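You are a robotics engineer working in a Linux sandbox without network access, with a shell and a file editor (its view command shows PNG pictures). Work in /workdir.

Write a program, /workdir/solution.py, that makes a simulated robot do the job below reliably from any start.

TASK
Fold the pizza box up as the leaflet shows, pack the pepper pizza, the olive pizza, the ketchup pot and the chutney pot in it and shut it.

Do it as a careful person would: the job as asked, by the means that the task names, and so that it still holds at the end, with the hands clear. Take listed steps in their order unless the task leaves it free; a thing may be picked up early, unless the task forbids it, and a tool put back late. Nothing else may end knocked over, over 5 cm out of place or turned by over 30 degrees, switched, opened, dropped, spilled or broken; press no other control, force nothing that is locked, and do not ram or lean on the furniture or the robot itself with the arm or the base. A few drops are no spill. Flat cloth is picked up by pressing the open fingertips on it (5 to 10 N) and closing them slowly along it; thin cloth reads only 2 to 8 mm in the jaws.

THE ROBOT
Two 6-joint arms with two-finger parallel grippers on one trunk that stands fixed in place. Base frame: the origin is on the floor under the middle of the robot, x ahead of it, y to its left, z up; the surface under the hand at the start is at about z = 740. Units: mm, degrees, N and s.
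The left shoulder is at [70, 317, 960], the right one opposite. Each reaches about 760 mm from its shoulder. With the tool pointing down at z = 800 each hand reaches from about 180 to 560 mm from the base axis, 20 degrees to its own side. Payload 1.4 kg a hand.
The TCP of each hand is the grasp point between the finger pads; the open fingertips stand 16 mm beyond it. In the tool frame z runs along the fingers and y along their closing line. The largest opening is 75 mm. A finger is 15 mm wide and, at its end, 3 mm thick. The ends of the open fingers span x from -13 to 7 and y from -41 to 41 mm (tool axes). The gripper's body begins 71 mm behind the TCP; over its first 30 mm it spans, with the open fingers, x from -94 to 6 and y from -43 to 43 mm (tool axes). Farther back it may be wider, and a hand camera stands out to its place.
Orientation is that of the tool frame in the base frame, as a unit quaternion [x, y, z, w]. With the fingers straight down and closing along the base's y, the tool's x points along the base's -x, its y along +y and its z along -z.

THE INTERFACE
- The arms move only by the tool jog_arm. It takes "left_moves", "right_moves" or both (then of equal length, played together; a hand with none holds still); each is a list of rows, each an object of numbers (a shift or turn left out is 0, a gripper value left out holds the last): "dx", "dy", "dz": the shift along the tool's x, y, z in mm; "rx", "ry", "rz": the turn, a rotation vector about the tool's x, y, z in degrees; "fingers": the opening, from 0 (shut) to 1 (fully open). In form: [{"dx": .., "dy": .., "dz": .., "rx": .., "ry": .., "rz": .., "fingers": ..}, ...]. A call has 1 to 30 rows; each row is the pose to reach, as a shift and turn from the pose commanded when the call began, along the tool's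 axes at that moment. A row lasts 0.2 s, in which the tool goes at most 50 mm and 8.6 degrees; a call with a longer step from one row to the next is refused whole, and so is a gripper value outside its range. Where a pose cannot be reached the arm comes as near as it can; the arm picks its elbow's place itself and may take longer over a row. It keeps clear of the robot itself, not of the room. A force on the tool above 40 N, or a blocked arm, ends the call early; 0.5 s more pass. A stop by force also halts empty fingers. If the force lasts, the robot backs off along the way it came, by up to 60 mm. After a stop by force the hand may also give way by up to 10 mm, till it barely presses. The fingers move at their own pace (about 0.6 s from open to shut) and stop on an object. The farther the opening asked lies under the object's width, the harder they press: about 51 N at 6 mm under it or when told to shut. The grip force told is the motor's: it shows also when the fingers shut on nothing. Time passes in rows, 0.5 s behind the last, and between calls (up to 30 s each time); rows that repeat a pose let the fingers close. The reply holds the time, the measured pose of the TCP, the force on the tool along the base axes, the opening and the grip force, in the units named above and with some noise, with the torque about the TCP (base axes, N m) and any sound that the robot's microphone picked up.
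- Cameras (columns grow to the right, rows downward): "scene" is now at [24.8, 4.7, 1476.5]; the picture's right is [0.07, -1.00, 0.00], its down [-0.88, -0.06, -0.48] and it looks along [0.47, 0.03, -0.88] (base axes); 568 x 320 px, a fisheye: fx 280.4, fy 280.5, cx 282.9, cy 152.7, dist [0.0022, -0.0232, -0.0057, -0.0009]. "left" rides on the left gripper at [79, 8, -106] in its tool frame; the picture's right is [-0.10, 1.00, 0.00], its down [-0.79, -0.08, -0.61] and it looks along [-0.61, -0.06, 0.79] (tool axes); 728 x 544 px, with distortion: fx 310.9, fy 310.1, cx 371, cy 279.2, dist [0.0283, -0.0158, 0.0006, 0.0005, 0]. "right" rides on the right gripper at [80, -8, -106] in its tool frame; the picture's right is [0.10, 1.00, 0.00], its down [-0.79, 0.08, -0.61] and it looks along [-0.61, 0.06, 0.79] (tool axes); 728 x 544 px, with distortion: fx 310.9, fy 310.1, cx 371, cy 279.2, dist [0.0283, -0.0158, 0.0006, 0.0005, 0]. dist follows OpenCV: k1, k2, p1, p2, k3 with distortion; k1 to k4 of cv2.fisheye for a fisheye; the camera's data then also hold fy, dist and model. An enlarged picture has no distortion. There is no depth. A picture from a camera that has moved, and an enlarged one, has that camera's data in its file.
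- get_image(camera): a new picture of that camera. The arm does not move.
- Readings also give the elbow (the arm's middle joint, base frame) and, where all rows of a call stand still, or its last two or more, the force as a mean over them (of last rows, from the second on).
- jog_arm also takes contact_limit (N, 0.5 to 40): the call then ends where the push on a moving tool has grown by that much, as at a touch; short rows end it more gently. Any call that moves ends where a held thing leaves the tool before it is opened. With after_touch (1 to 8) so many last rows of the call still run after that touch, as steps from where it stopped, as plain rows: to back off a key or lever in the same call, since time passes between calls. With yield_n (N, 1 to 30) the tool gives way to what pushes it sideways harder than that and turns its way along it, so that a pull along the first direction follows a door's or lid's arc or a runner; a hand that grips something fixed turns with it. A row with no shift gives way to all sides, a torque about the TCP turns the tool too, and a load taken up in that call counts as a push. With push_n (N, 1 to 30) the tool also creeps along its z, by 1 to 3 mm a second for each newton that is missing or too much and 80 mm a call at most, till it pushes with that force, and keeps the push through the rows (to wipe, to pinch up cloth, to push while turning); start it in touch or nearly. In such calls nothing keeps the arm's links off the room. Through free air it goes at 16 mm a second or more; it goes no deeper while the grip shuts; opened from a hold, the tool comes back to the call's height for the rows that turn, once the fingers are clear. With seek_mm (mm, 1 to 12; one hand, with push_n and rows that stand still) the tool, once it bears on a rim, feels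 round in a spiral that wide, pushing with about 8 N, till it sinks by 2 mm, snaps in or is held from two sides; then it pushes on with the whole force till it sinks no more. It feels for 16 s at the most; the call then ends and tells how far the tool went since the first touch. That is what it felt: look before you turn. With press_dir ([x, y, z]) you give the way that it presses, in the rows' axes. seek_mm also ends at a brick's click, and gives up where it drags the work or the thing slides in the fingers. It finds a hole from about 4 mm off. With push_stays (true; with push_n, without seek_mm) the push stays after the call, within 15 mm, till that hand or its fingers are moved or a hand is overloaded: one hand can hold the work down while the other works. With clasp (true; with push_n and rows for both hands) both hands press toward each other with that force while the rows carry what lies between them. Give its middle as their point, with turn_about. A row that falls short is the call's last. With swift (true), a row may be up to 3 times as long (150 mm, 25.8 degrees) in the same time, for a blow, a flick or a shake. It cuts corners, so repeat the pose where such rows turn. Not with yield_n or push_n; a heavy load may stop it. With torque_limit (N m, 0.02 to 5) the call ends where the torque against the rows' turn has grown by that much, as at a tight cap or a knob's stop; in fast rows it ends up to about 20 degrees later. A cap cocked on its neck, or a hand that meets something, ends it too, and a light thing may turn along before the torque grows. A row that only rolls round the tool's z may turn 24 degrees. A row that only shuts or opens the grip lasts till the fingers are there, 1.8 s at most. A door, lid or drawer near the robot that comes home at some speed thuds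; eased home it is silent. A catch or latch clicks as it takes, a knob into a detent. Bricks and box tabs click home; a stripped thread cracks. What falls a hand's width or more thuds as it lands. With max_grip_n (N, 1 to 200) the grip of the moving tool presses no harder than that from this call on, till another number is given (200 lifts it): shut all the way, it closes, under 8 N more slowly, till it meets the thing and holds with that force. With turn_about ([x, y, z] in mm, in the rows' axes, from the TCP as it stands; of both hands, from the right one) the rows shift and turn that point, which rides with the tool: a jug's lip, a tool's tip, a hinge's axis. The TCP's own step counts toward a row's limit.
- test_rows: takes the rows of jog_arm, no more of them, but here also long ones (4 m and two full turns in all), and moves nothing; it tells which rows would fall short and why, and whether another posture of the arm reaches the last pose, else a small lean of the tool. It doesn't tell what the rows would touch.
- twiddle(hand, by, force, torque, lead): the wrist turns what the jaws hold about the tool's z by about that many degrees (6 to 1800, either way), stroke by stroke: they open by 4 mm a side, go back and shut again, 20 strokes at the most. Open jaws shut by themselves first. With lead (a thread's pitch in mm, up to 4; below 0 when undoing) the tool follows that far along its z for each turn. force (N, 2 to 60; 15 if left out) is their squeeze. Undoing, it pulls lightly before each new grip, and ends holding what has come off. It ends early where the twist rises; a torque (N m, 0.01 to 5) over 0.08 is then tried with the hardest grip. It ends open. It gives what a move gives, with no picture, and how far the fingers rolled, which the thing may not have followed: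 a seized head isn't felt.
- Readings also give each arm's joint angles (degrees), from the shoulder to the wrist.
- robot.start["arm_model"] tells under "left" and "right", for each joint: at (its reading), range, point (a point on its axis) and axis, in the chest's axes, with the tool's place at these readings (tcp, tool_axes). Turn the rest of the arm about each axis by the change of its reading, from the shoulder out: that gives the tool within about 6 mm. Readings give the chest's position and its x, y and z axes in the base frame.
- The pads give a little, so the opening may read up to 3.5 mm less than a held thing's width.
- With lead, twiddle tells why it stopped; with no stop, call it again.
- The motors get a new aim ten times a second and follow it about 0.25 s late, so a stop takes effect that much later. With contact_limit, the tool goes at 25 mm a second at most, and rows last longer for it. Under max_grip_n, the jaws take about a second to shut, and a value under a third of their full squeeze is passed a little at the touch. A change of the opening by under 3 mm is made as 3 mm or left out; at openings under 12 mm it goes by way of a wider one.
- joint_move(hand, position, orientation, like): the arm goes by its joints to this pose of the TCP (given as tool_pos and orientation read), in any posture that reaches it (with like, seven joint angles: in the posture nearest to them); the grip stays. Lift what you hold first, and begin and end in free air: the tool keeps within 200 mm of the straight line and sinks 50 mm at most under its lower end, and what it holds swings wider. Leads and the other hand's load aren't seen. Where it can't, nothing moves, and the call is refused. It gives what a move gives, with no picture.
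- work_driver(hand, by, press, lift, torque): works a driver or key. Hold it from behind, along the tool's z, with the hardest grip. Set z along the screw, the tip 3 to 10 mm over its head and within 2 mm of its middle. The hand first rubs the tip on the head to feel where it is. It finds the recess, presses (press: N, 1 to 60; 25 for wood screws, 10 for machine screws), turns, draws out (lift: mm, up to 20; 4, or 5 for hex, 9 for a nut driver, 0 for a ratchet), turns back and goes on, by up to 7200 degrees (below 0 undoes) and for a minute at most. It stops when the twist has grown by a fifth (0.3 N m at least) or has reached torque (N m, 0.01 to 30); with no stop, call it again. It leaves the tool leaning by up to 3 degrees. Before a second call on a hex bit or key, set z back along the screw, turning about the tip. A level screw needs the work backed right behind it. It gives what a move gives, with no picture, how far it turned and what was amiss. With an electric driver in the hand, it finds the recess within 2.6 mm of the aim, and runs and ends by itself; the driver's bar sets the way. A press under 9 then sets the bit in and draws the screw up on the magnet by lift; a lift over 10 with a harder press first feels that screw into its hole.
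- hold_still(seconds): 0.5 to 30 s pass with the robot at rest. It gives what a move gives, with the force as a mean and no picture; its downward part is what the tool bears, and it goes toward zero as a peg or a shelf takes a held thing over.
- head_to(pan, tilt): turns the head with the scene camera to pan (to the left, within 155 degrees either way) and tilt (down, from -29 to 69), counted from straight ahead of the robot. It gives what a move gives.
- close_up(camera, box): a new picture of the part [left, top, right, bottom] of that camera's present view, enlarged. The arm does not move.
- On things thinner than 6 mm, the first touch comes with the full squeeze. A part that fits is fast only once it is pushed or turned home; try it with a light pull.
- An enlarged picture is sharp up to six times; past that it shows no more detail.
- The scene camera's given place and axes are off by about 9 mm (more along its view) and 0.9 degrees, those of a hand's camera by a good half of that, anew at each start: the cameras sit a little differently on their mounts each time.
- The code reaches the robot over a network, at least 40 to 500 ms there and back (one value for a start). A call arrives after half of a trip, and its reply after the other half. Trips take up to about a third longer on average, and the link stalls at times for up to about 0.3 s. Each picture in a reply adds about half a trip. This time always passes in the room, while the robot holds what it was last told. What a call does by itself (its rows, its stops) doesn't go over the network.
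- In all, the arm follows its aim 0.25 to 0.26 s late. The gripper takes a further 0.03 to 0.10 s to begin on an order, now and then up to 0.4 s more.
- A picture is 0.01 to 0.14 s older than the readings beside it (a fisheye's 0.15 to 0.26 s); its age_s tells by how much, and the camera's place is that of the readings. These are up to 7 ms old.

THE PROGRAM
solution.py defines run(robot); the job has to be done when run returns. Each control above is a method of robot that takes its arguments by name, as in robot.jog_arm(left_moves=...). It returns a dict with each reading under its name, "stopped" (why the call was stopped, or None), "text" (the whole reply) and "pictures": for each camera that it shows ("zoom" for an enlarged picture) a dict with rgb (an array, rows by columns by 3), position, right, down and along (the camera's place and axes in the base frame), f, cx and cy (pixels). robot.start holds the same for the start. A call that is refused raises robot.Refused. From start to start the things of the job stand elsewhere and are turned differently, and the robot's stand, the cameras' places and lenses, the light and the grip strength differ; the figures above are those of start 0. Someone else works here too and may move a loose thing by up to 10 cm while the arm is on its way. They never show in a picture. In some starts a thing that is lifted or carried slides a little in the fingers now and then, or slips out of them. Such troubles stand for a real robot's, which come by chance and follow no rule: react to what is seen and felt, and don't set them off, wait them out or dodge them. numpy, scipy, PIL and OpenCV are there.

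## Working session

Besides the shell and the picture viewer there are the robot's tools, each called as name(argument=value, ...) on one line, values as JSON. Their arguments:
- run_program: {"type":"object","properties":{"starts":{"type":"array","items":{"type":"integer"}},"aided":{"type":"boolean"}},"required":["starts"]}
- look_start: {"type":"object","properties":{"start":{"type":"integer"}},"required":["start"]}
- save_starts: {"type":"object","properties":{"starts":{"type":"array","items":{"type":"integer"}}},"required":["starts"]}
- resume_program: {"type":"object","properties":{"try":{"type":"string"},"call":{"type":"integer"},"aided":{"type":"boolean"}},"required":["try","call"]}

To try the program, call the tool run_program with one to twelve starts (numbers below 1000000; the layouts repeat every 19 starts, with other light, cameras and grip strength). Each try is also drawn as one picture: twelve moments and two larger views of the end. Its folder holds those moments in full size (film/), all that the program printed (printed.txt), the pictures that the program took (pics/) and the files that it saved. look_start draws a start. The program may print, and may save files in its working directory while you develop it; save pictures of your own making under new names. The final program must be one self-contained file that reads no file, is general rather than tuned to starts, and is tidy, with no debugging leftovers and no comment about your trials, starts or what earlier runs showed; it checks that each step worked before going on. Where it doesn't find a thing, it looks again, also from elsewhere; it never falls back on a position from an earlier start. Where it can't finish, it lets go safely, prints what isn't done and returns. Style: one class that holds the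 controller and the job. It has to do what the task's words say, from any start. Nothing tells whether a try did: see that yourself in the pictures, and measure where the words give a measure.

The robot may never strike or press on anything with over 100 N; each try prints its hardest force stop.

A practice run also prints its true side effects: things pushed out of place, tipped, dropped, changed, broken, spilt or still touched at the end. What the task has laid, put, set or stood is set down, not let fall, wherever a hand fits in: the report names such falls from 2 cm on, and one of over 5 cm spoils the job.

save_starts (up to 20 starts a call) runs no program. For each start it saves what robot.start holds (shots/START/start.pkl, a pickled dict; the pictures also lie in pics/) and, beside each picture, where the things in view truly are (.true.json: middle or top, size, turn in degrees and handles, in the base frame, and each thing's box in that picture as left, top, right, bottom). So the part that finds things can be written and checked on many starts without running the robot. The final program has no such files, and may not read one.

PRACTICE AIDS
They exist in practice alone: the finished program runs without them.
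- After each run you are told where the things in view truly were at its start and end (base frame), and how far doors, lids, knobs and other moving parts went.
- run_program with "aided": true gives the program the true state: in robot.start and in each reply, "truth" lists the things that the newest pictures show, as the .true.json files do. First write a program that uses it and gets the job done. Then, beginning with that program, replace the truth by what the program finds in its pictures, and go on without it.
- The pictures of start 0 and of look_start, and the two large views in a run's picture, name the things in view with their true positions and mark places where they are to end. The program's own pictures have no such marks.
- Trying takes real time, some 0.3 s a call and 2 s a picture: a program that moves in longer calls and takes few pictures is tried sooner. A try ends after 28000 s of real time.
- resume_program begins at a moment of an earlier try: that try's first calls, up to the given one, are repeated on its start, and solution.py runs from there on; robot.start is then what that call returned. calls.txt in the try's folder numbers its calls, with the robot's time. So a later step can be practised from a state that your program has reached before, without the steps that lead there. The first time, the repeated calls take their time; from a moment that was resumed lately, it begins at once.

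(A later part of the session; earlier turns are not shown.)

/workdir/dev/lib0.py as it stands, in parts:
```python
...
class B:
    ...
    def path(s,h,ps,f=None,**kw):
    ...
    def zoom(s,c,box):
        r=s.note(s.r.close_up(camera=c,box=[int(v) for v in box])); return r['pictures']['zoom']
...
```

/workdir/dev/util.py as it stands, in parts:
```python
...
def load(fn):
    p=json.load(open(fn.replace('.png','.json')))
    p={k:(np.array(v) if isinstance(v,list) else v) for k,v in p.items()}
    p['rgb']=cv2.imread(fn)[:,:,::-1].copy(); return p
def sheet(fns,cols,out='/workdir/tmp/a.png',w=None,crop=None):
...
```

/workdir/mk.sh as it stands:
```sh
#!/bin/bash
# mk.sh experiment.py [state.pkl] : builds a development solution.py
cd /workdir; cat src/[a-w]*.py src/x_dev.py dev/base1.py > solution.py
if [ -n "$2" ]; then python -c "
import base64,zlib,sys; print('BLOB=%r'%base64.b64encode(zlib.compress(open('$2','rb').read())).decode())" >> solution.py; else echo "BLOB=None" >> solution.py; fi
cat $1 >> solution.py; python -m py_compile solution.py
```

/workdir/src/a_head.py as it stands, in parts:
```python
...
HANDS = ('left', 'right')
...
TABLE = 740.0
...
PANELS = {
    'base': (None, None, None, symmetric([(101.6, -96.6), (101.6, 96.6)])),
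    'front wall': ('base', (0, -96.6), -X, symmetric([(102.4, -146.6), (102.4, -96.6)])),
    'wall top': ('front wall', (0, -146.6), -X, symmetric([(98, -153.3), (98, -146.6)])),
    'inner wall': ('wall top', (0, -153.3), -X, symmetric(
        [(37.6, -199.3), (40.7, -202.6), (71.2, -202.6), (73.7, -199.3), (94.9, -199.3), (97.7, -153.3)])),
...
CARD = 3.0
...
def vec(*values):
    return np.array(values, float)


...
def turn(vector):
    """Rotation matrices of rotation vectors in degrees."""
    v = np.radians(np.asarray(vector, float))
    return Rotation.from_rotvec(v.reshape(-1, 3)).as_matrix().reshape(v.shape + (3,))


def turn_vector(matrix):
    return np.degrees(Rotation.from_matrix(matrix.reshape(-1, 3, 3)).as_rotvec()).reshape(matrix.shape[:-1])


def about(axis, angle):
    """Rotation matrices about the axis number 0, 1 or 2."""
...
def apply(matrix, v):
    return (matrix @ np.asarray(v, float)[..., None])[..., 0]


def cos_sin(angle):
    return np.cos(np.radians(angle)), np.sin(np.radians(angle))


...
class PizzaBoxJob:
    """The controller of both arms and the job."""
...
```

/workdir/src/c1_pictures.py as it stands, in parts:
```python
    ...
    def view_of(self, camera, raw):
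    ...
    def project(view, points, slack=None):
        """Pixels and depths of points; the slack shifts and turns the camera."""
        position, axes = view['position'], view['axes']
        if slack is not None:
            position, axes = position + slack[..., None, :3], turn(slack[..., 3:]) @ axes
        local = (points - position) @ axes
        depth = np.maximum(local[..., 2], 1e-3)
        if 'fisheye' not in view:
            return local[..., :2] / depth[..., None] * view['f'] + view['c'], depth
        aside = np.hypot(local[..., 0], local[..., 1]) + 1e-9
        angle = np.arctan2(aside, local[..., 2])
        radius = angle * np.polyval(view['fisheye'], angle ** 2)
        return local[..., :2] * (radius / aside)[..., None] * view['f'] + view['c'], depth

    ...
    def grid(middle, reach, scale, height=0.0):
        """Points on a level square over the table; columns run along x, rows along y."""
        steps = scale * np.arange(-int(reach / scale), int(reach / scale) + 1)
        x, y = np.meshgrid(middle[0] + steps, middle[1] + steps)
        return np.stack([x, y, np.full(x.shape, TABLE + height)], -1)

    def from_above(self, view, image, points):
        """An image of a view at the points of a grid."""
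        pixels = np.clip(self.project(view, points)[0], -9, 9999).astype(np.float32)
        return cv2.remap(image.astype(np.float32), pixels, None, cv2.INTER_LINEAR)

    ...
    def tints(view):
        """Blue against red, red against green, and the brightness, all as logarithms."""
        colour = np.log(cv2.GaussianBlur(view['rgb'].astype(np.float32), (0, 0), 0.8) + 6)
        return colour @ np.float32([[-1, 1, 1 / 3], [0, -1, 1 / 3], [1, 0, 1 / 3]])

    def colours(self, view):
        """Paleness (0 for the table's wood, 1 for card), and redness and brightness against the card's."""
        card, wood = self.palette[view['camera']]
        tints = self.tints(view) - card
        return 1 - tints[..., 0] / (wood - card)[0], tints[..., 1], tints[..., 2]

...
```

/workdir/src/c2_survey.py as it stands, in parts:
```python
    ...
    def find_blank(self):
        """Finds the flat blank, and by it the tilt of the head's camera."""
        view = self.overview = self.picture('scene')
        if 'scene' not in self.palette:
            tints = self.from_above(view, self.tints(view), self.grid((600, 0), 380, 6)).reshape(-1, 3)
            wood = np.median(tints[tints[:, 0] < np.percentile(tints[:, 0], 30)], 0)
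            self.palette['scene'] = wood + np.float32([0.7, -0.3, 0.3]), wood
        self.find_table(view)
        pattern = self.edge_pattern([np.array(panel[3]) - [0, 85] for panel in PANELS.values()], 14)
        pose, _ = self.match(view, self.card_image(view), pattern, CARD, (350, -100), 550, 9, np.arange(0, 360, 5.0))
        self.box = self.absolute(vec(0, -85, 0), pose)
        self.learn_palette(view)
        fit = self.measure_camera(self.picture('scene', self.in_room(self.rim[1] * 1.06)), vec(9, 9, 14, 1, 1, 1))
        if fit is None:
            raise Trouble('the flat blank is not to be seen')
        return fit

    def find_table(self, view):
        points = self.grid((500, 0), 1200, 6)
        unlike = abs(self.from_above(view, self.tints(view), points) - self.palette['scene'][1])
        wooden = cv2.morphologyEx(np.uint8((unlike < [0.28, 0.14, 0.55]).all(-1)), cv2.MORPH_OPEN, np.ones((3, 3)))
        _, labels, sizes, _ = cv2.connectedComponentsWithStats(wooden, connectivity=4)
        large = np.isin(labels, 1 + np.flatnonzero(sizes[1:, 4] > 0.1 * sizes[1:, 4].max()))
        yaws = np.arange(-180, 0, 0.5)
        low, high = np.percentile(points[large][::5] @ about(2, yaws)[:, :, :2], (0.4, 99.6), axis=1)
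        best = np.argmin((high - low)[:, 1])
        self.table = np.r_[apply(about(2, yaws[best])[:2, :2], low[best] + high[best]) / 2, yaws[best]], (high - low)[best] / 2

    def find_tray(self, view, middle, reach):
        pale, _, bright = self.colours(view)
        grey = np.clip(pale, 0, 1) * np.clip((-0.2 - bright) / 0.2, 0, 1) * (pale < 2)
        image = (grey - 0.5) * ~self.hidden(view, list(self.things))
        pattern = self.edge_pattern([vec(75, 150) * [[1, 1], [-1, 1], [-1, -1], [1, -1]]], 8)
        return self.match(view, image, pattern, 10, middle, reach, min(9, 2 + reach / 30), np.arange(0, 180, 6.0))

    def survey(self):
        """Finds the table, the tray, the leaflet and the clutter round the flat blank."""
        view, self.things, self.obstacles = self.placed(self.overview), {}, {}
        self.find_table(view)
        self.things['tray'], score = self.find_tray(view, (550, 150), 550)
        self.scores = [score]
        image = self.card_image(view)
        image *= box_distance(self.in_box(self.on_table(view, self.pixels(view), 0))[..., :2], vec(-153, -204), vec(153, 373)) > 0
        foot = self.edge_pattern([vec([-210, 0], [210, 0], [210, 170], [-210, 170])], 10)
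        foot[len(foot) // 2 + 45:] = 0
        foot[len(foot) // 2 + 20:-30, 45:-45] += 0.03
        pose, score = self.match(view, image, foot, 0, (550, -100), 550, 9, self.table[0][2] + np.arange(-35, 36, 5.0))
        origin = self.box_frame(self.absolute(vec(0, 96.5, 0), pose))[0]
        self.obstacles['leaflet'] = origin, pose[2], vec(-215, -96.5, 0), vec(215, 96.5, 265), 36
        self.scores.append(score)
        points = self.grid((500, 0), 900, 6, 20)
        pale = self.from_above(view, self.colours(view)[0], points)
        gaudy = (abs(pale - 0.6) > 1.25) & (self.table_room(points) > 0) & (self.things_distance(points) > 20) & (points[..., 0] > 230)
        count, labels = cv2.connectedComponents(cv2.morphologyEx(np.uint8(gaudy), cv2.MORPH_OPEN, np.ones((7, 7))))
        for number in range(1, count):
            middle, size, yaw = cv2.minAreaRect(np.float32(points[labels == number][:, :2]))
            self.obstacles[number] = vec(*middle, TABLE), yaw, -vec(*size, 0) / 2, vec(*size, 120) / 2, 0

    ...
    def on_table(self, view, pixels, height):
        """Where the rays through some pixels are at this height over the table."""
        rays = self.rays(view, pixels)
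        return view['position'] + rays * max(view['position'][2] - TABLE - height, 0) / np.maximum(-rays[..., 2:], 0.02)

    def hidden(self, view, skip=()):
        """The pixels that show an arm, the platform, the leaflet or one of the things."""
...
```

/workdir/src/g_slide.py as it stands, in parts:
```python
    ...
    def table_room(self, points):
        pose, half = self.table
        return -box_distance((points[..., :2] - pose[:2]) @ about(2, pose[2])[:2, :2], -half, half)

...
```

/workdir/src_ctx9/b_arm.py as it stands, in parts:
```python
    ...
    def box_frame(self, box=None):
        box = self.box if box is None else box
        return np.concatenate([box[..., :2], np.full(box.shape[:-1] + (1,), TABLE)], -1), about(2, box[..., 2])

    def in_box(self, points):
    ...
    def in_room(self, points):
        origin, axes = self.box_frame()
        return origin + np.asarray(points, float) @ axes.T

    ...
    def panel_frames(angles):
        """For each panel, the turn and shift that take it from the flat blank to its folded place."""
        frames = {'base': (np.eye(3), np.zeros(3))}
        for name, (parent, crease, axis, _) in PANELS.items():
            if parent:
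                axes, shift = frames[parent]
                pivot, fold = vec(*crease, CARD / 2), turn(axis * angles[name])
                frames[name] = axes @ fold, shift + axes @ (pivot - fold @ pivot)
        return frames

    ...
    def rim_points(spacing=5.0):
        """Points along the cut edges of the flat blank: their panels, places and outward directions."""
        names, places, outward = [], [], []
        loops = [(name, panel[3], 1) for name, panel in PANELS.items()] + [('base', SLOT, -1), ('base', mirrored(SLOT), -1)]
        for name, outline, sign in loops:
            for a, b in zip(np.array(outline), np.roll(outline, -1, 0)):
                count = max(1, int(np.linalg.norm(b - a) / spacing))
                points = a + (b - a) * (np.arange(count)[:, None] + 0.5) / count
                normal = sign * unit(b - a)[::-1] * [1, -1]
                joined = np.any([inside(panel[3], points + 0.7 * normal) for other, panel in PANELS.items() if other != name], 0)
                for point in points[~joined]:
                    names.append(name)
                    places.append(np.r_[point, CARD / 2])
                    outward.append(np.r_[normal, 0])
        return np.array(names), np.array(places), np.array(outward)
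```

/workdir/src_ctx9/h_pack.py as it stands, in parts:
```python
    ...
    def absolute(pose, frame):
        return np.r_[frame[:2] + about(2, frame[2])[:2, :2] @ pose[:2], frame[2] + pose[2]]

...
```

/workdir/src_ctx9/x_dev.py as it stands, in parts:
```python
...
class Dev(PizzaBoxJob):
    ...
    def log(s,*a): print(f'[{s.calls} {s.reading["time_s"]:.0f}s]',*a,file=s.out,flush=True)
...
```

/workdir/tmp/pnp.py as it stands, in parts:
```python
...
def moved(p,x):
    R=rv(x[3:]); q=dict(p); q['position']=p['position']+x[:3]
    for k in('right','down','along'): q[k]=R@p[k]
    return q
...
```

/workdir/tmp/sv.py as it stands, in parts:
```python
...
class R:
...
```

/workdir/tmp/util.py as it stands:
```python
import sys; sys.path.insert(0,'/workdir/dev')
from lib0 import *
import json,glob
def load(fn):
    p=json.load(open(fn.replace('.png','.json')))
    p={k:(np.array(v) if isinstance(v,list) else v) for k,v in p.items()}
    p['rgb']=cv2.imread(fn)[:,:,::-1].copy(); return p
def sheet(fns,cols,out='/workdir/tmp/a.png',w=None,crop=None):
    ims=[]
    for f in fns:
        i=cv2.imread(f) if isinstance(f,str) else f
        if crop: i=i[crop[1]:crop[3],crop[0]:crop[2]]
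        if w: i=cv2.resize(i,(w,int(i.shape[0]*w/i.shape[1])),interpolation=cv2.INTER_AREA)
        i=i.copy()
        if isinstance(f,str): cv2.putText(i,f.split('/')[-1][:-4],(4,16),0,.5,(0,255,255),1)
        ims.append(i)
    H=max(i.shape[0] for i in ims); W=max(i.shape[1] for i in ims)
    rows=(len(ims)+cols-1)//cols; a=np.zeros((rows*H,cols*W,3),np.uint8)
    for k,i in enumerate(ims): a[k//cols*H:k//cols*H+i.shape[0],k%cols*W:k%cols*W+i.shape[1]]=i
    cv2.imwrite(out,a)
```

View /workdir/tmp/a.png

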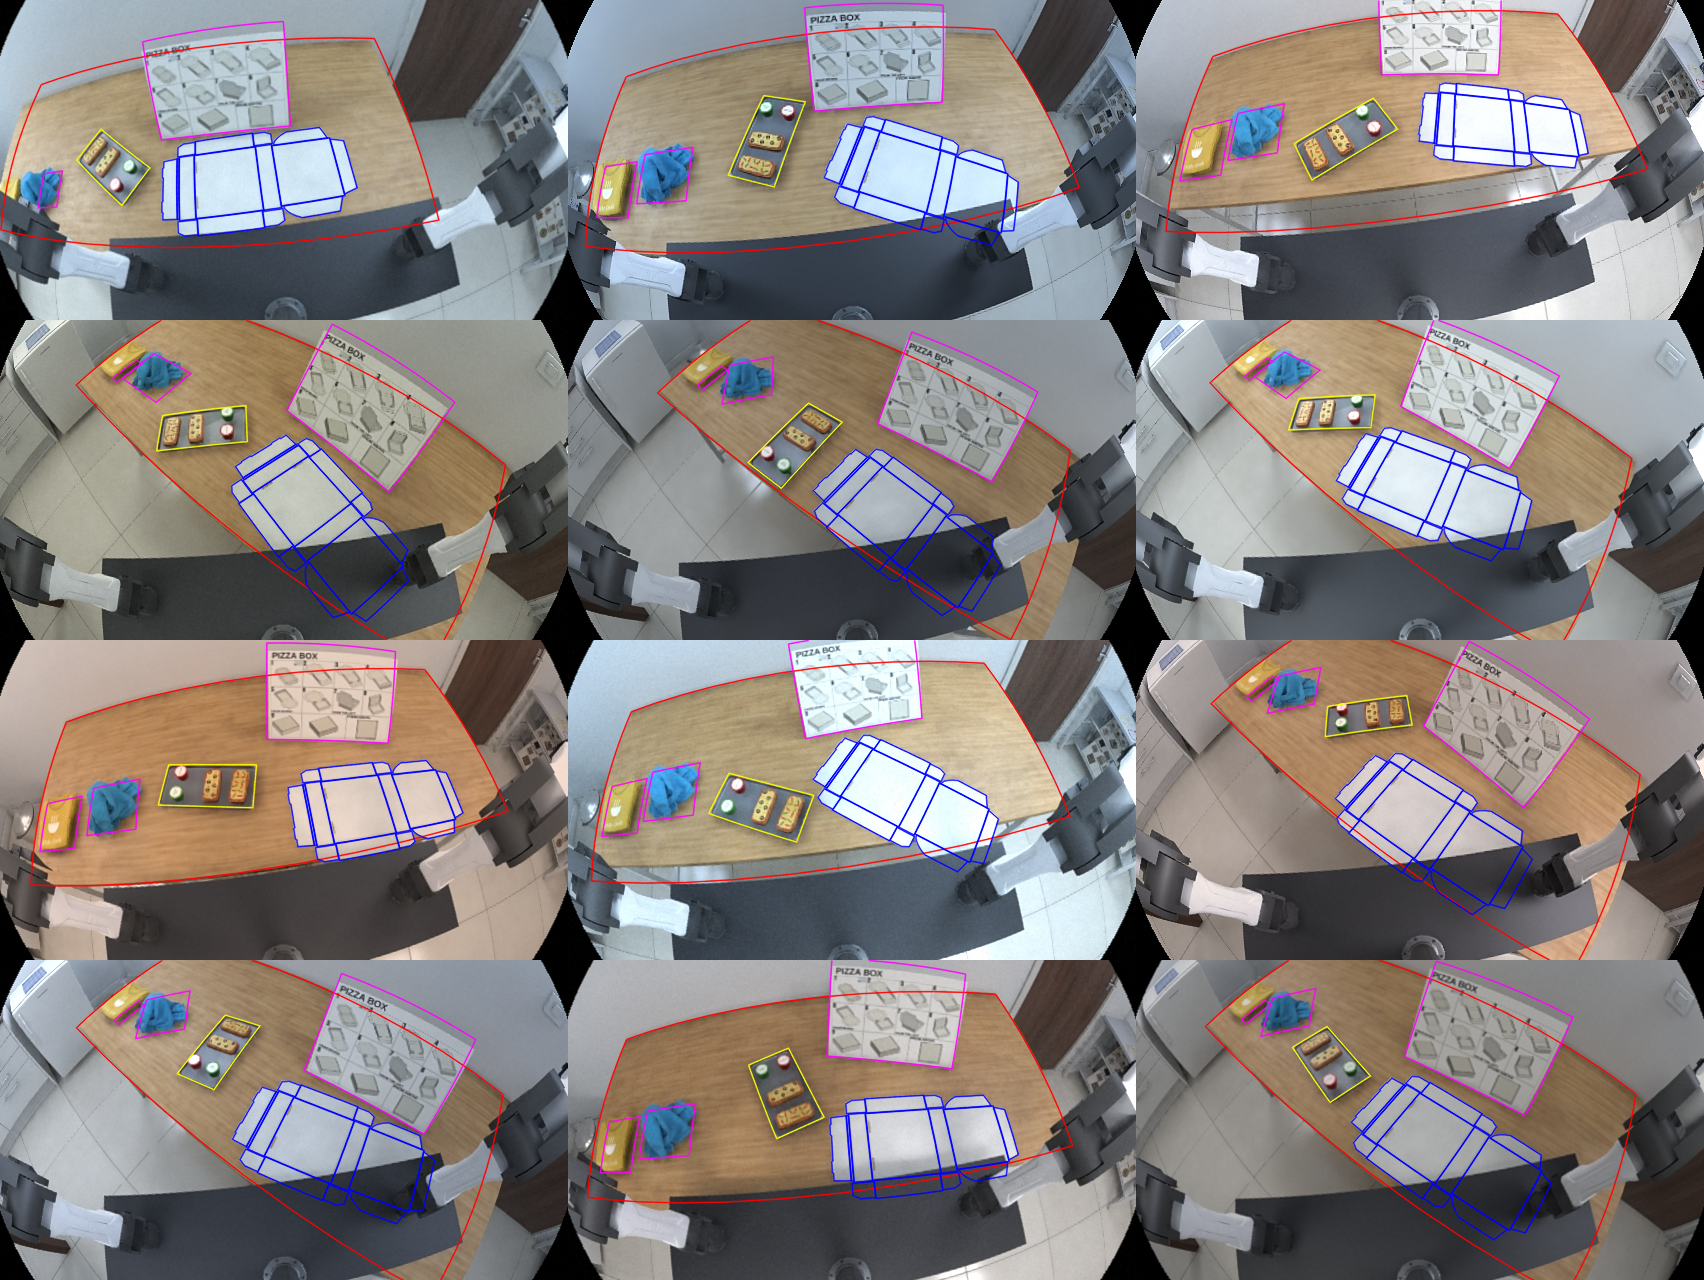

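```bash
cd /workdir; python - <<'E'
p='/workdir/src/c2_survey.py'; s=open(p).read()
i=s.index("        wooden = cv2.morph"); j=s.index('    def find_tray')
s=s[:i]+'''        wooden = cv2.morphologyEx(np.uint8((unlike < [0.28, 0.14, 0.55]).all(-1)), cv2.MORPH_OPEN, np.ones((3, 3)))
        points, bins = points[wooden > 0] + self.random.uniform(-3, 3, (wooden.sum(), 3)), np.arange(-2000, 2000, 6)

        def profile(yaw, axis):
            return np.histogram(points @ about(2, yaw)[:, axis], len(bins), (-2003, 1999))[0]

        yaw = max(np.arange(-180, 0, 0.5), key=lambda yaw: ((profile(yaw, 1)[3:] - profile(yaw, 1)[:-3]) ** 2.0).sum())
        low, high = np.transpose([bins[counts > 0.25 * counts.max()][[0, -1]] for counts in (profile(yaw, 0), profile(yaw, 1))])
        self.table = np.r_[about(2, yaw)[:2, :2] @ (low + high) / 2, yaw], (high - low) / 2

'''+s[j:]
s=s.replace("self.absolute(vec(0, 96.5, 0), pose))[0]","self.absolute(vec(0, 92, 0), pose))[0]")
open(p,'w').write(s)
E
./mk.sh dev/nil.py; cd tmp; python sv.py 2>&1 | grep table | sed 's/.*table//' | tr '\n' ';'; echo
ls ../runs/*/rec.pkl | wc -l; python - <<'E'
import pickle,glob,numpy as np
for f in sorted(glob.glob('../runs/*/rec.pkl')):
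    r=pickle.load(open(f,'rb')); d=f[:-8]
    if len(r)>=7: print(d[8:],len(r),end='; ')
E
```

```text
 [433. 347. -90.] [855. 525.] 2; [570.  61. -90.] [918. 399.] 3; [658.  -1. -90.] [915. 456.] 3; [ 672.  -33. -135.] [900. 399.] 3; [ 630. -139. -135.] [897. 396.] 3; [ 713.    5. -136.] [906. 402.] 3; [604.   5. -90.] [909. 402.] 3; [628.  50. -90.] [906. 426.] 3; [ 685.  -27. -134.] [909. 402.] 3; [ 645.  -61. -135.] [903. 399.] 3; [571.  71. -90.] [915. 381.] 3; [ 679.  -23. -135.] [906. 402.] 3;
33
018_start8 8; 024_start8 11; 027_start8 13; 053_start8 12; 054_start8 8; 059_start8 10; 063_start8 11; 
```

```bash
cd /workdir/tmp; cat > sv2.py <<'E'
exec(open('sv.py').read().split('ims=[]')[0])
ims=[]
for st in (0,2,7):
    j=S.PizzaBoxJob(R(f'/workdir/runs/064_start{st}')); j.find_blank(); v=j.overview; p=j.grid((500,0),1200,6)
    u=abs(j.from_above(v,j.tints(v),p)-j.palette['scene'][1]); w=(u<[0.28,0.14,0.55]).all(-1)
    a=j.from_above(v,v['rgb'],p)[...,::-1].astype(np.uint8); a[w]=(0,0,255); ims.append(a[:,60:300]); print(j.palette['scene'].tolist())
sheet(ims,3)
E
python sv2.py
```

```text
[[0.15314221382141113, -0.0970926284790039, 5.4365234375], [-0.1863107681274414, 0.049252986907958984, 5.0959601402282715]]
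[[0.03231978416442871, -0.02277088165283203, 5.546888828277588], [-0.2772390842437744, 0.12587475776672363, 5.243391990661621]]
[[0.06423282623291016, -0.0633084774017334, 5.5397725105285645], [-0.21282458305358887, 0.06976079940795898, 5.271512031555176]]
```

View /workdir/tmp/a.png

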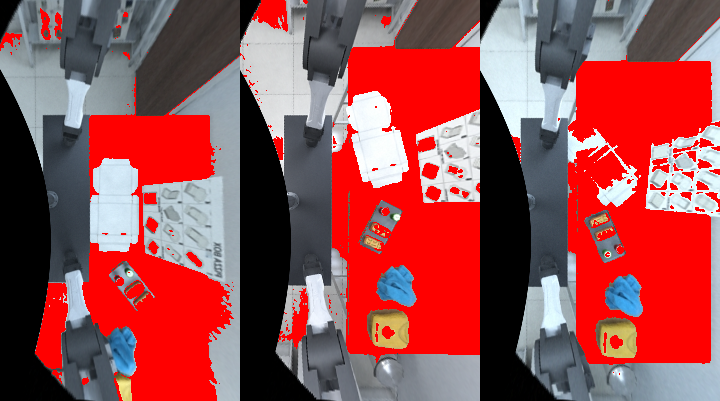

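```bash
cd /workdir; python - <<'E'
p='/workdir/src/c2_survey.py'; s=open(p).read()
s=s.replace('''        unlike = abs(self.from_above(view, self.tints(view), points) - self.palette['scene'][1])
        wooden = cv2.morphologyEx(np.uint8((unlike < [0.28, 0.14, 0.55]).all(-1)), cv2.MORPH_OPEN, np.ones((3, 3)))
''','''        pale, _, bright = self.colours(view)
        wooden = self.from_above(view, (abs(pale + 0.15) < 0.6) & (bright > -0.85), points) > 0.5
        wooden = cv2.morphologyEx(np.uint8(wooden), cv2.MORPH_OPEN, np.ones((3, 3)))
''')
s=s.replace('''            wood = np.median(tints[tints[:, 0] < np.percentile(tints[:, 0], 30)], 0)
            self.palette['scene'] = wood + np.float32([0.7, -0.3, 0.3]), wood
''','''            tints = np.array_split(tints[np.argsort(tints[:, 0])], 10)
            self.palette['scene'] = np.median(tints[8], 0), np.median(tints[2], 0)
''')
open(p,'w').write(s)
E
./mk.sh dev/nil.py; cd tmp; python sv.py 2>&1 | grep table | sed 's/.*table//' | tr '\n' ';'; python - <<'E'
from util import *
import pickle
ims=[]
for d,ks in (('027_start8',(3,9)),('063_start8',(1,4,6,10))):
    r=pickle.load(open(f'../runs/{d}/rec.pkl','rb'))
    for k in ks: ims.append(f'../runs/{d}/pics/{r[k][0]+1:03d}_zoom.png')
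import os; print([os.path.exists(i) for i in ims]); print(ims[0],sorted(glob.glob('../runs/027_start8/pics/*zoom.png'))[:5])
E
```

```text
 [544. 349. -90.] [852. 357.] 2; [568.  58. -90.] [903. 378.] 3; [697.  -1. -90.] [903. 399.] 3; [ 675.  -27. -135.] [900. 396.] 3; [ 636. -142. -134.] [894. 393.] 3; [ 713.    5. -136.] [900. 396.] 3; [604.   5. -90.] [903. 396.] 3; [646.  47. -90.] [897. 396.] 3; [ 683.  -25. -134.] [903. 399.] 3; [ 643.  -63. -135.] [900. 399.] 3; [570.  67. -90.] [912. 381.] 3; [ 677.  -25. -135.] [903. 396.] 3;[False, False, False, False, False, False]
../runs/027_start8/pics/207_zoom.png ['../runs/027_start8/pics/135_zoom.png', '../runs/027_start8/pics/219_zoom.png', '../runs/027_start8/pics/239_zoom.png', '../runs/027_start8/pics/244_zoom.png', '../runs/027_start8/pics/273_zoom.png']
```

```bash
cd /workdir; python - <<'E'
p='/workdir/src/b_arm.py'; s=open(p).read()
s=s.replace('''        box = self.box if box is None else box
        return np.concatenate([box[..., :2], np.full(box.shape[:-1] + (1,), TABLE)], -1), about(2, box[..., 2])
''','''        """The origin and axes of a pose on the table: x, y, turn and, where a hand has seen it so, height."""
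        box = self.box if box is None else box
        return np.concatenate([box[..., :2], TABLE + box[..., 3:].sum(-1, keepdims=True)], -1), about(2, box[..., 2])
''')
s=s.replace('''        frames = {'base': (np.eye(3), np.zeros(3))}
''','''        shape = np.shape(angles['lid'])
        frames = {'base': (np.tile(np.eye(3), shape + (1, 1)), np.zeros(shape + (3,)))}
''')
s=s.replace('''pivot, fold = vec(*crease, CARD / 2), turn(axis * angles[name])
                frames[name] = axes @ fold, shift + axes @ (pivot - fold @ pivot)''','''pivot, fold = vec(*crease, CARD / 2), about(abs(axis).argmax(), axis.sum() * angles[name])
                frames[name] = axes @ fold, shift + apply(axes, pivot - fold @ pivot)''')
open(p,'w').write(s)
E
cat > src/c4_box.py <<'E'

    # ---------------------------------------------------------------- seeing how far the box is folded

    def box_maps(self, view, scale):
        """What speaks for card at each pixel of a view, and for an edge in each of six directions."""
        pale, _, bright = self.colours(view)
        dark = cv2.morphologyEx(np.uint8(bright < -1.1), cv2.MORPH_OPEN, np.ones((5, 5)))
        seen = ~self.hidden(view) & (cv2.dilate(dark, np.ones((7, 7))) == 0)
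        floor = self.table_room(self.on_table(view, self.pixels(view), 0)) < 8
        card = (np.clip(pale, 0.15, 0.75) - 0.45) / 0.6 * (seen & ~floor)
        blue = cv2.GaussianBlur(np.log(view['rgb'][..., 2] + np.float32(20)), (0, 0), 0.9)
        dy, dx = np.gradient(blue)
        weight = seen * (cv2.dilate(pale, np.ones((5, 5))) > 0.6)
        edges = []
        for c, s in zip(*cos_sin(np.arange(0, 180, 30))):
            strength = np.clip((abs(c * dy - s * dx) - abs(c * dx + s * dy) - 0.006) / 0.03, 0, 1)
            edges.append(cv2.GaussianBlur(np.float32(strength * weight), (0, 0), 1.3 * scale) - 0.08 * seen)
        return cv2.resize(np.float32(card), None, fx=0.5, fy=0.5, interpolation=cv2.INTER_AREA), np.float32(edges)

    def agreement(self, view, maps, scale, states):
        """How well a view agrees with each state of the box: its pose of four numbers and its creases' angles."""
        card, edges = maps
        origin, frame = self.box_frame(states[:, :4])
        axes, shifts = (np.stack(part, 1) for part in zip(*self.panel_frames(dict(zip(self.angles, states[:, 4:].T))).values()))
        axes, shifts = frame[:, None] @ axes, origin[:, None] + apply(frame[:, None], shifts)
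        eyes = ((view['position'] - shifts)[..., None, :] @ axes)[..., 0, :]

        covered = np.zeros((len(states),) + card.shape, np.uint8)
        for number, outline in enumerate(self.outlines):
            face = shifts[:, number] + CARD * axes[:, number, :, 2] * (eyes[:, number, 2:] > CARD / 2)
            pixels = self.project(view, face[:, None] + outline @ axes[:, number, :, :2].transpose(0, 2, 1))[0]
            for mask, polygon in zip(covered, np.int32(np.clip(4 * pixels - 2, -3e4, 3e4))):
                cv2.fillPoly(mask, [polygon], 1, shift=3)
        area = np.array([cv2.sumElems(cv2.bitwise_and(card, card, mask=mask))[0] for mask in covered]) * 4 / scale ** 2

        panel, places, outward = (part[::2] for part in self.rim)
        points = shifts[:, panel] + apply(axes[:, panel], places)
        pixels = self.project(view, points)[0]
        along = self.project(view, points + apply(axes[:, panel], np.cross(Z, outward)))[0] - pixels
        direction = np.round(np.degrees(np.arctan2(along[..., 1], along[..., 0])) / 30) % 6
        found = map_coordinates(edges, [direction, pixels[..., 1], pixels[..., 0]], order=1)
        for number, outline in enumerate(self.outlines):
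            local, eye = (points - shifts[:, number, None]) @ axes[:, number] - CARD / 2 * Z, eyes[:, number, None]
            crossing = local[..., :2] + (eye - local)[..., :2] * local[..., 2:] / (local[..., 2:] - eye[..., 2:] + 1e-6)
            found *= ~((local[..., 2] * np.sign(eye[..., 2]) < -2) & ((crossing > outline.min(0)) & (crossing < outline.max(0))).all(-1))
        return area / 40 + (found * np.minimum(np.linalg.norm(along, axis=-1) / scale, 1.3)).sum(1)

    def fit_box(self, view, doubts, doubt=8.0):
        """The pose and the angles of the box that agree best with a view. The doubts tell by how much the angles
        of some creases may have changed, the doubt how far the box may have moved."""
        scale = view['f'][0] / (np.linalg.norm(self.in_room(np.zeros(3)) - view['position']) if view['camera'] == 'scene' else 220)
        maps = self.box_maps(view, scale)
        expected = np.r_[self.box[:3], 0, list(self.angles.values())]
        spread = np.r_[doubt, doubt, doubt / 2.5, 3 if view['camera'] in HANDS else 0.1, [doubts.get(name, 3) for name in self.angles]]
        state, units = expected.copy(), np.eye(len(expected))

        def best(steps):
            states = state + np.vstack([0 * state, steps])
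            states[:, 4:] = np.clip(states[:, 4:], -4, 135)
            scores = self.agreement(view, maps, scale, states) - 0.7 * np.log1p(((states - expected) / spread) ** 2).sum(1)
            return states[scores.argmax()], scores.max()

        for reach in (1, 0.5, 0.2):
            for size in (1, 0.6, 0.35, 0.2):
                steps = np.zeros((40, len(state)))
                steps[:, :4] = self.random.normal(size=(40, 4)) * spread[:4] * size * reach
                state, score = best(steps)
            for number in np.argsort(-spread[4:], kind='stable') + 4:
                if spread[number] > 3 or reach == 0.5:
                    span = 3 * spread[number] * (1 if reach > 0.2 else 0.15)
                    state, score = best(np.linspace(-span, span, 7 + 2 * int(span / 3))[:, None] * units[number])
        return state[:4], dict(zip(self.angles, state[4:])), score
E
python - <<'E'
p='/workdir/src/b_arm.py'; s=open(p).read()
s=s.replace("names.append(name)","numbers.append(list(PANELS).index(name))").replace("names, places, outward = [], [], []","numbers, places, outward = [], [], []").replace("return np.array(names), np.array(places)","return np.array(numbers), np.array(places)")
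open(p,'w').write(s)
p='/workdir/src/a_head.py'; s=open(p).read()
s+='''        self.outlines = [np.vstack([np.linspace(a, b, 1 + int(np.linalg.norm(a - b) / 40), endpoint=False) for a, b in zip(outline, np.roll(outline, -1, 0))])
                         for outline in (np.array(panel[3]) for panel in PANELS.values())]
'''
open(p,'w').write(s)
p='/workdir/src/c1_pictures.py'; s=open(p).read()
s=s.replace("depth = np.maximum(local[..., 2], 1e-3)","depth = np.maximum(local[..., 2], 10)")
open(p,'w').write(s)
E
./mk.sh dev/nil.py; cat > tmp/bf.py <<'E'
exec(open('/workdir/tmp/sv.py').read().split('ims=[]')[0])
d='/workdir/runs/064_start8'; j=S.PizzaBoxJob(R(d)); T=pickle.load(open(d+'/out.pkl','rb'))['T']
f=j.find_blank(); j.box=np.array([340,-9,137.]); o,a=j.box_frame(); j.mounts['scene']=np.r_[o+a@f[1]-f[0]['given'][0],S.turn_vector(a@f[2]@f[0]['given'][1].T)]; j.survey()
rng=np.random.default_rng(1); ims=[]
def draw(j,v,box,ang,c):
    o,fr=j.box_frame(box)
    for (ax,sh),ol in zip(j.panel_frames(ang).values(),j.outlines):
        cv2.polylines(im,[np.int32(np.clip(j.project(v,o+(sh+np.c_[ol,[1.5]*len(ol)]@ax.T)@fr.T)[0]*8,-3e4,3e4))],True,c,1,cv2.LINE_AA,3)
for run in sys.argv[1:]:
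    rec=pickle.load(open(f'/workdir/runs/{run}_start8/rec.pkl','rb')); zs=sorted(glob.glob(f'/workdir/runs/{run}_start8/pics/*zoom.png'),key=lambda s:int(s.split('/')[-1].split('_')[0]))[-len(rec):]
    for (c,box,ang,q,op),z in zip(rec,zs):
        v=j.view_of('scene',load(z)); j.joints=lambda h:q[h]; j.opening=op; j.things={}
        A={n:ang.get(n,0.) for n in j.angles}; j.box=np.r_[box[:2],box[2]%360]+rng.normal(size=3)*[5,5,2]; W={n:25 for n in A if A[n]>10}
        j.angles={n:A[n]+(rng.normal()*15 if n in W else 0) for n in A}
        t=time.time(); p,B,sc=j.fit_box(v,W)
        print(run,c,'%.1fs'%(time.time()-t),round(sc),p-np.r_[box[:2],box[2]%360,0],' '.join(f"{''.join(w[0] for w in n.split()).upper()}{A[n]:.0f}:{B[n]-A[n]:+.0f}" for n in A if abs(B[n]-A[n])>5))
        im=v['rgb'][...,::-1].copy(); draw(j,v,p,B,(255,0,0)); ims.append(im)
sheet(ims[::3][:8],4,w=450)
E
cd tmp; python bf.py 027 063
```

```text
027 107 1.1s 757 [-0.3 -0.9  0.5  0.2] LFE-17:+13 LBE-17:+13
027 182 1.2s 423 [ 1.3 -2.5  0.2  0. ] LS89:+5 LFE-17:+13 LBE-17:+13
027 201 1.3s 170 [-2.9  1.6  0.6  0. ] LBE-17:+13
027 206 1.3s 186 [-4.   0.2  1.6 -0. ] LBE-17:+13
027 233 1.4s 87 [ 1.6 -0.1  0.   0.1] RS84:-41 LS87:-14 LBE-17:+13
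027 238 1.4s 119 [-3.2  3.   0.2  0. ] RS84:+32 LS87:-11 LFE81:-6 LBE-17:+13
027 259 1.5s 325 [ 3.9 -4.6  1.2  0.1] RS85:-8 RFE144:-25 LS87:+8 LBE-17:+13
027 264 1.5s 441 [ 1.2 -0.4  0.6 -0. ] RFE85:+9 LBE-17:+13
027 351 1.6s 578 [-2.4  6.1 -0.2 -0.1] RS84:+9 RFE85:+6 LS87:-8 LFE81:+21 LBE-17:+13
027 369 1.7s 424 [0.5 0.2 0.4 0.1] FW19:+8 LBE-17:+13
027 377 1.8s 315 [-2.3  1.5  1.3  0. ] FW82:+11 WT73:-70 RFE90:+24 LFE90:-18 LBE-17:+17
027 390 2.0s 274 [ 3.6 -4.3  0.6 -0. ] WT96:-10 RFE90:+10 LS90:+6 LFE90:-19 LBE-17:+13
027 394 2.0s 328 [-5.7  3.4  0.7 -0.1] FW51:-10 WT80:+11 IW33:+19 RS87:+7 RFE85:+13 LS89:-7 LFE87:+8 LBE-17:+14
063 544 2.3s 837 [-0.4 -5.2 -0.5  0.1] WT81:+17 IW98:+27 LS92:+5 LFE90:+29 LBE86:+8
063 612 2.4s 784 [-2.2 -2.3 -0.5  0.1] WT81:-7 LFE90:-17 LBE86:+6 LW103:+10
063 709 2.6s 531 [ 3.8  3.1 -0.9 -0.1] FW90:+7 IW98:-15 F62:-19 RFE90:+20 RBE85:-14 RW100:-32 LS91:-60 LFE90:-60
063 838 2.5s 399 [-1.9  0.2  0.6  0.1] WT81:-24 IW98:-15 F62:+22 RFE90:-10 RW100:-6 LFE90:-12 LW103:-17
063 890 2.6s 348 [-1.3 -3.5 -0.7 -0. ] WT85:-24 IW96:-10 RFE90:-8 LFE90:+25 LBE86:+5
063 910 2.7s 578 [ 5.2 -3.9  0.2 -0.1] FW89:+7 WT86:+36 BW48:+21 F63:-9 RS89:-11 RFE90:+10 RBE86:-32 RW100:-43 LS91:-50 LFE90:-70 LBE88:-40 LW103:-107
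063 938 2.8s 388 [-1.2 -0.5  0.4  0.2] FW89:-12 IW93:-23 L72:-47 F63:-51 RFE90:-41 RBE89:-7 RW99:-31 LS91:+35 LBE89:+11 LW103:-16
063 952 2.7s 384 [49.6  9.8  2.7  0. ] FW89:+10 WT86:-7 BW90:-37 L70:-6 F63:-30 RFE90:+9 RBE90:-10 RW99:-46 LS91:-8 LBE90:-18 LW103:-81
063 958 2.8s 299 [ 34.8 -10.1   0.6  -0.2] FW89:+8 WT86:+11 BW86:-15 L79:-29 F112:-91 RS89:-22 RFE90:+8 RBE89:-17 RW99:-61 LS91:+5 LFE90:+6 LBE90:-6 LW103:-56
063 964 2.8s 356 [ 50.2 -22.3  -0.7   0.1] FW89:-50 WT87:-89 IW92:-85 BW87:-34 L86:-21 F93:-76 RS89:-70 RFE90:+36 RBE89:-9 RW99:-22 LS91:+8 LFE90:-5 LW103:-5
063 977 2.7s 626 [ 1.1  2.2 -0.5  0.1] FW89:+19 WT87:-50 IW92:-77 L94:-57 F85:-73 RBE90:-10 RW99:-12 LFE90:-20 LBE90:-8
```

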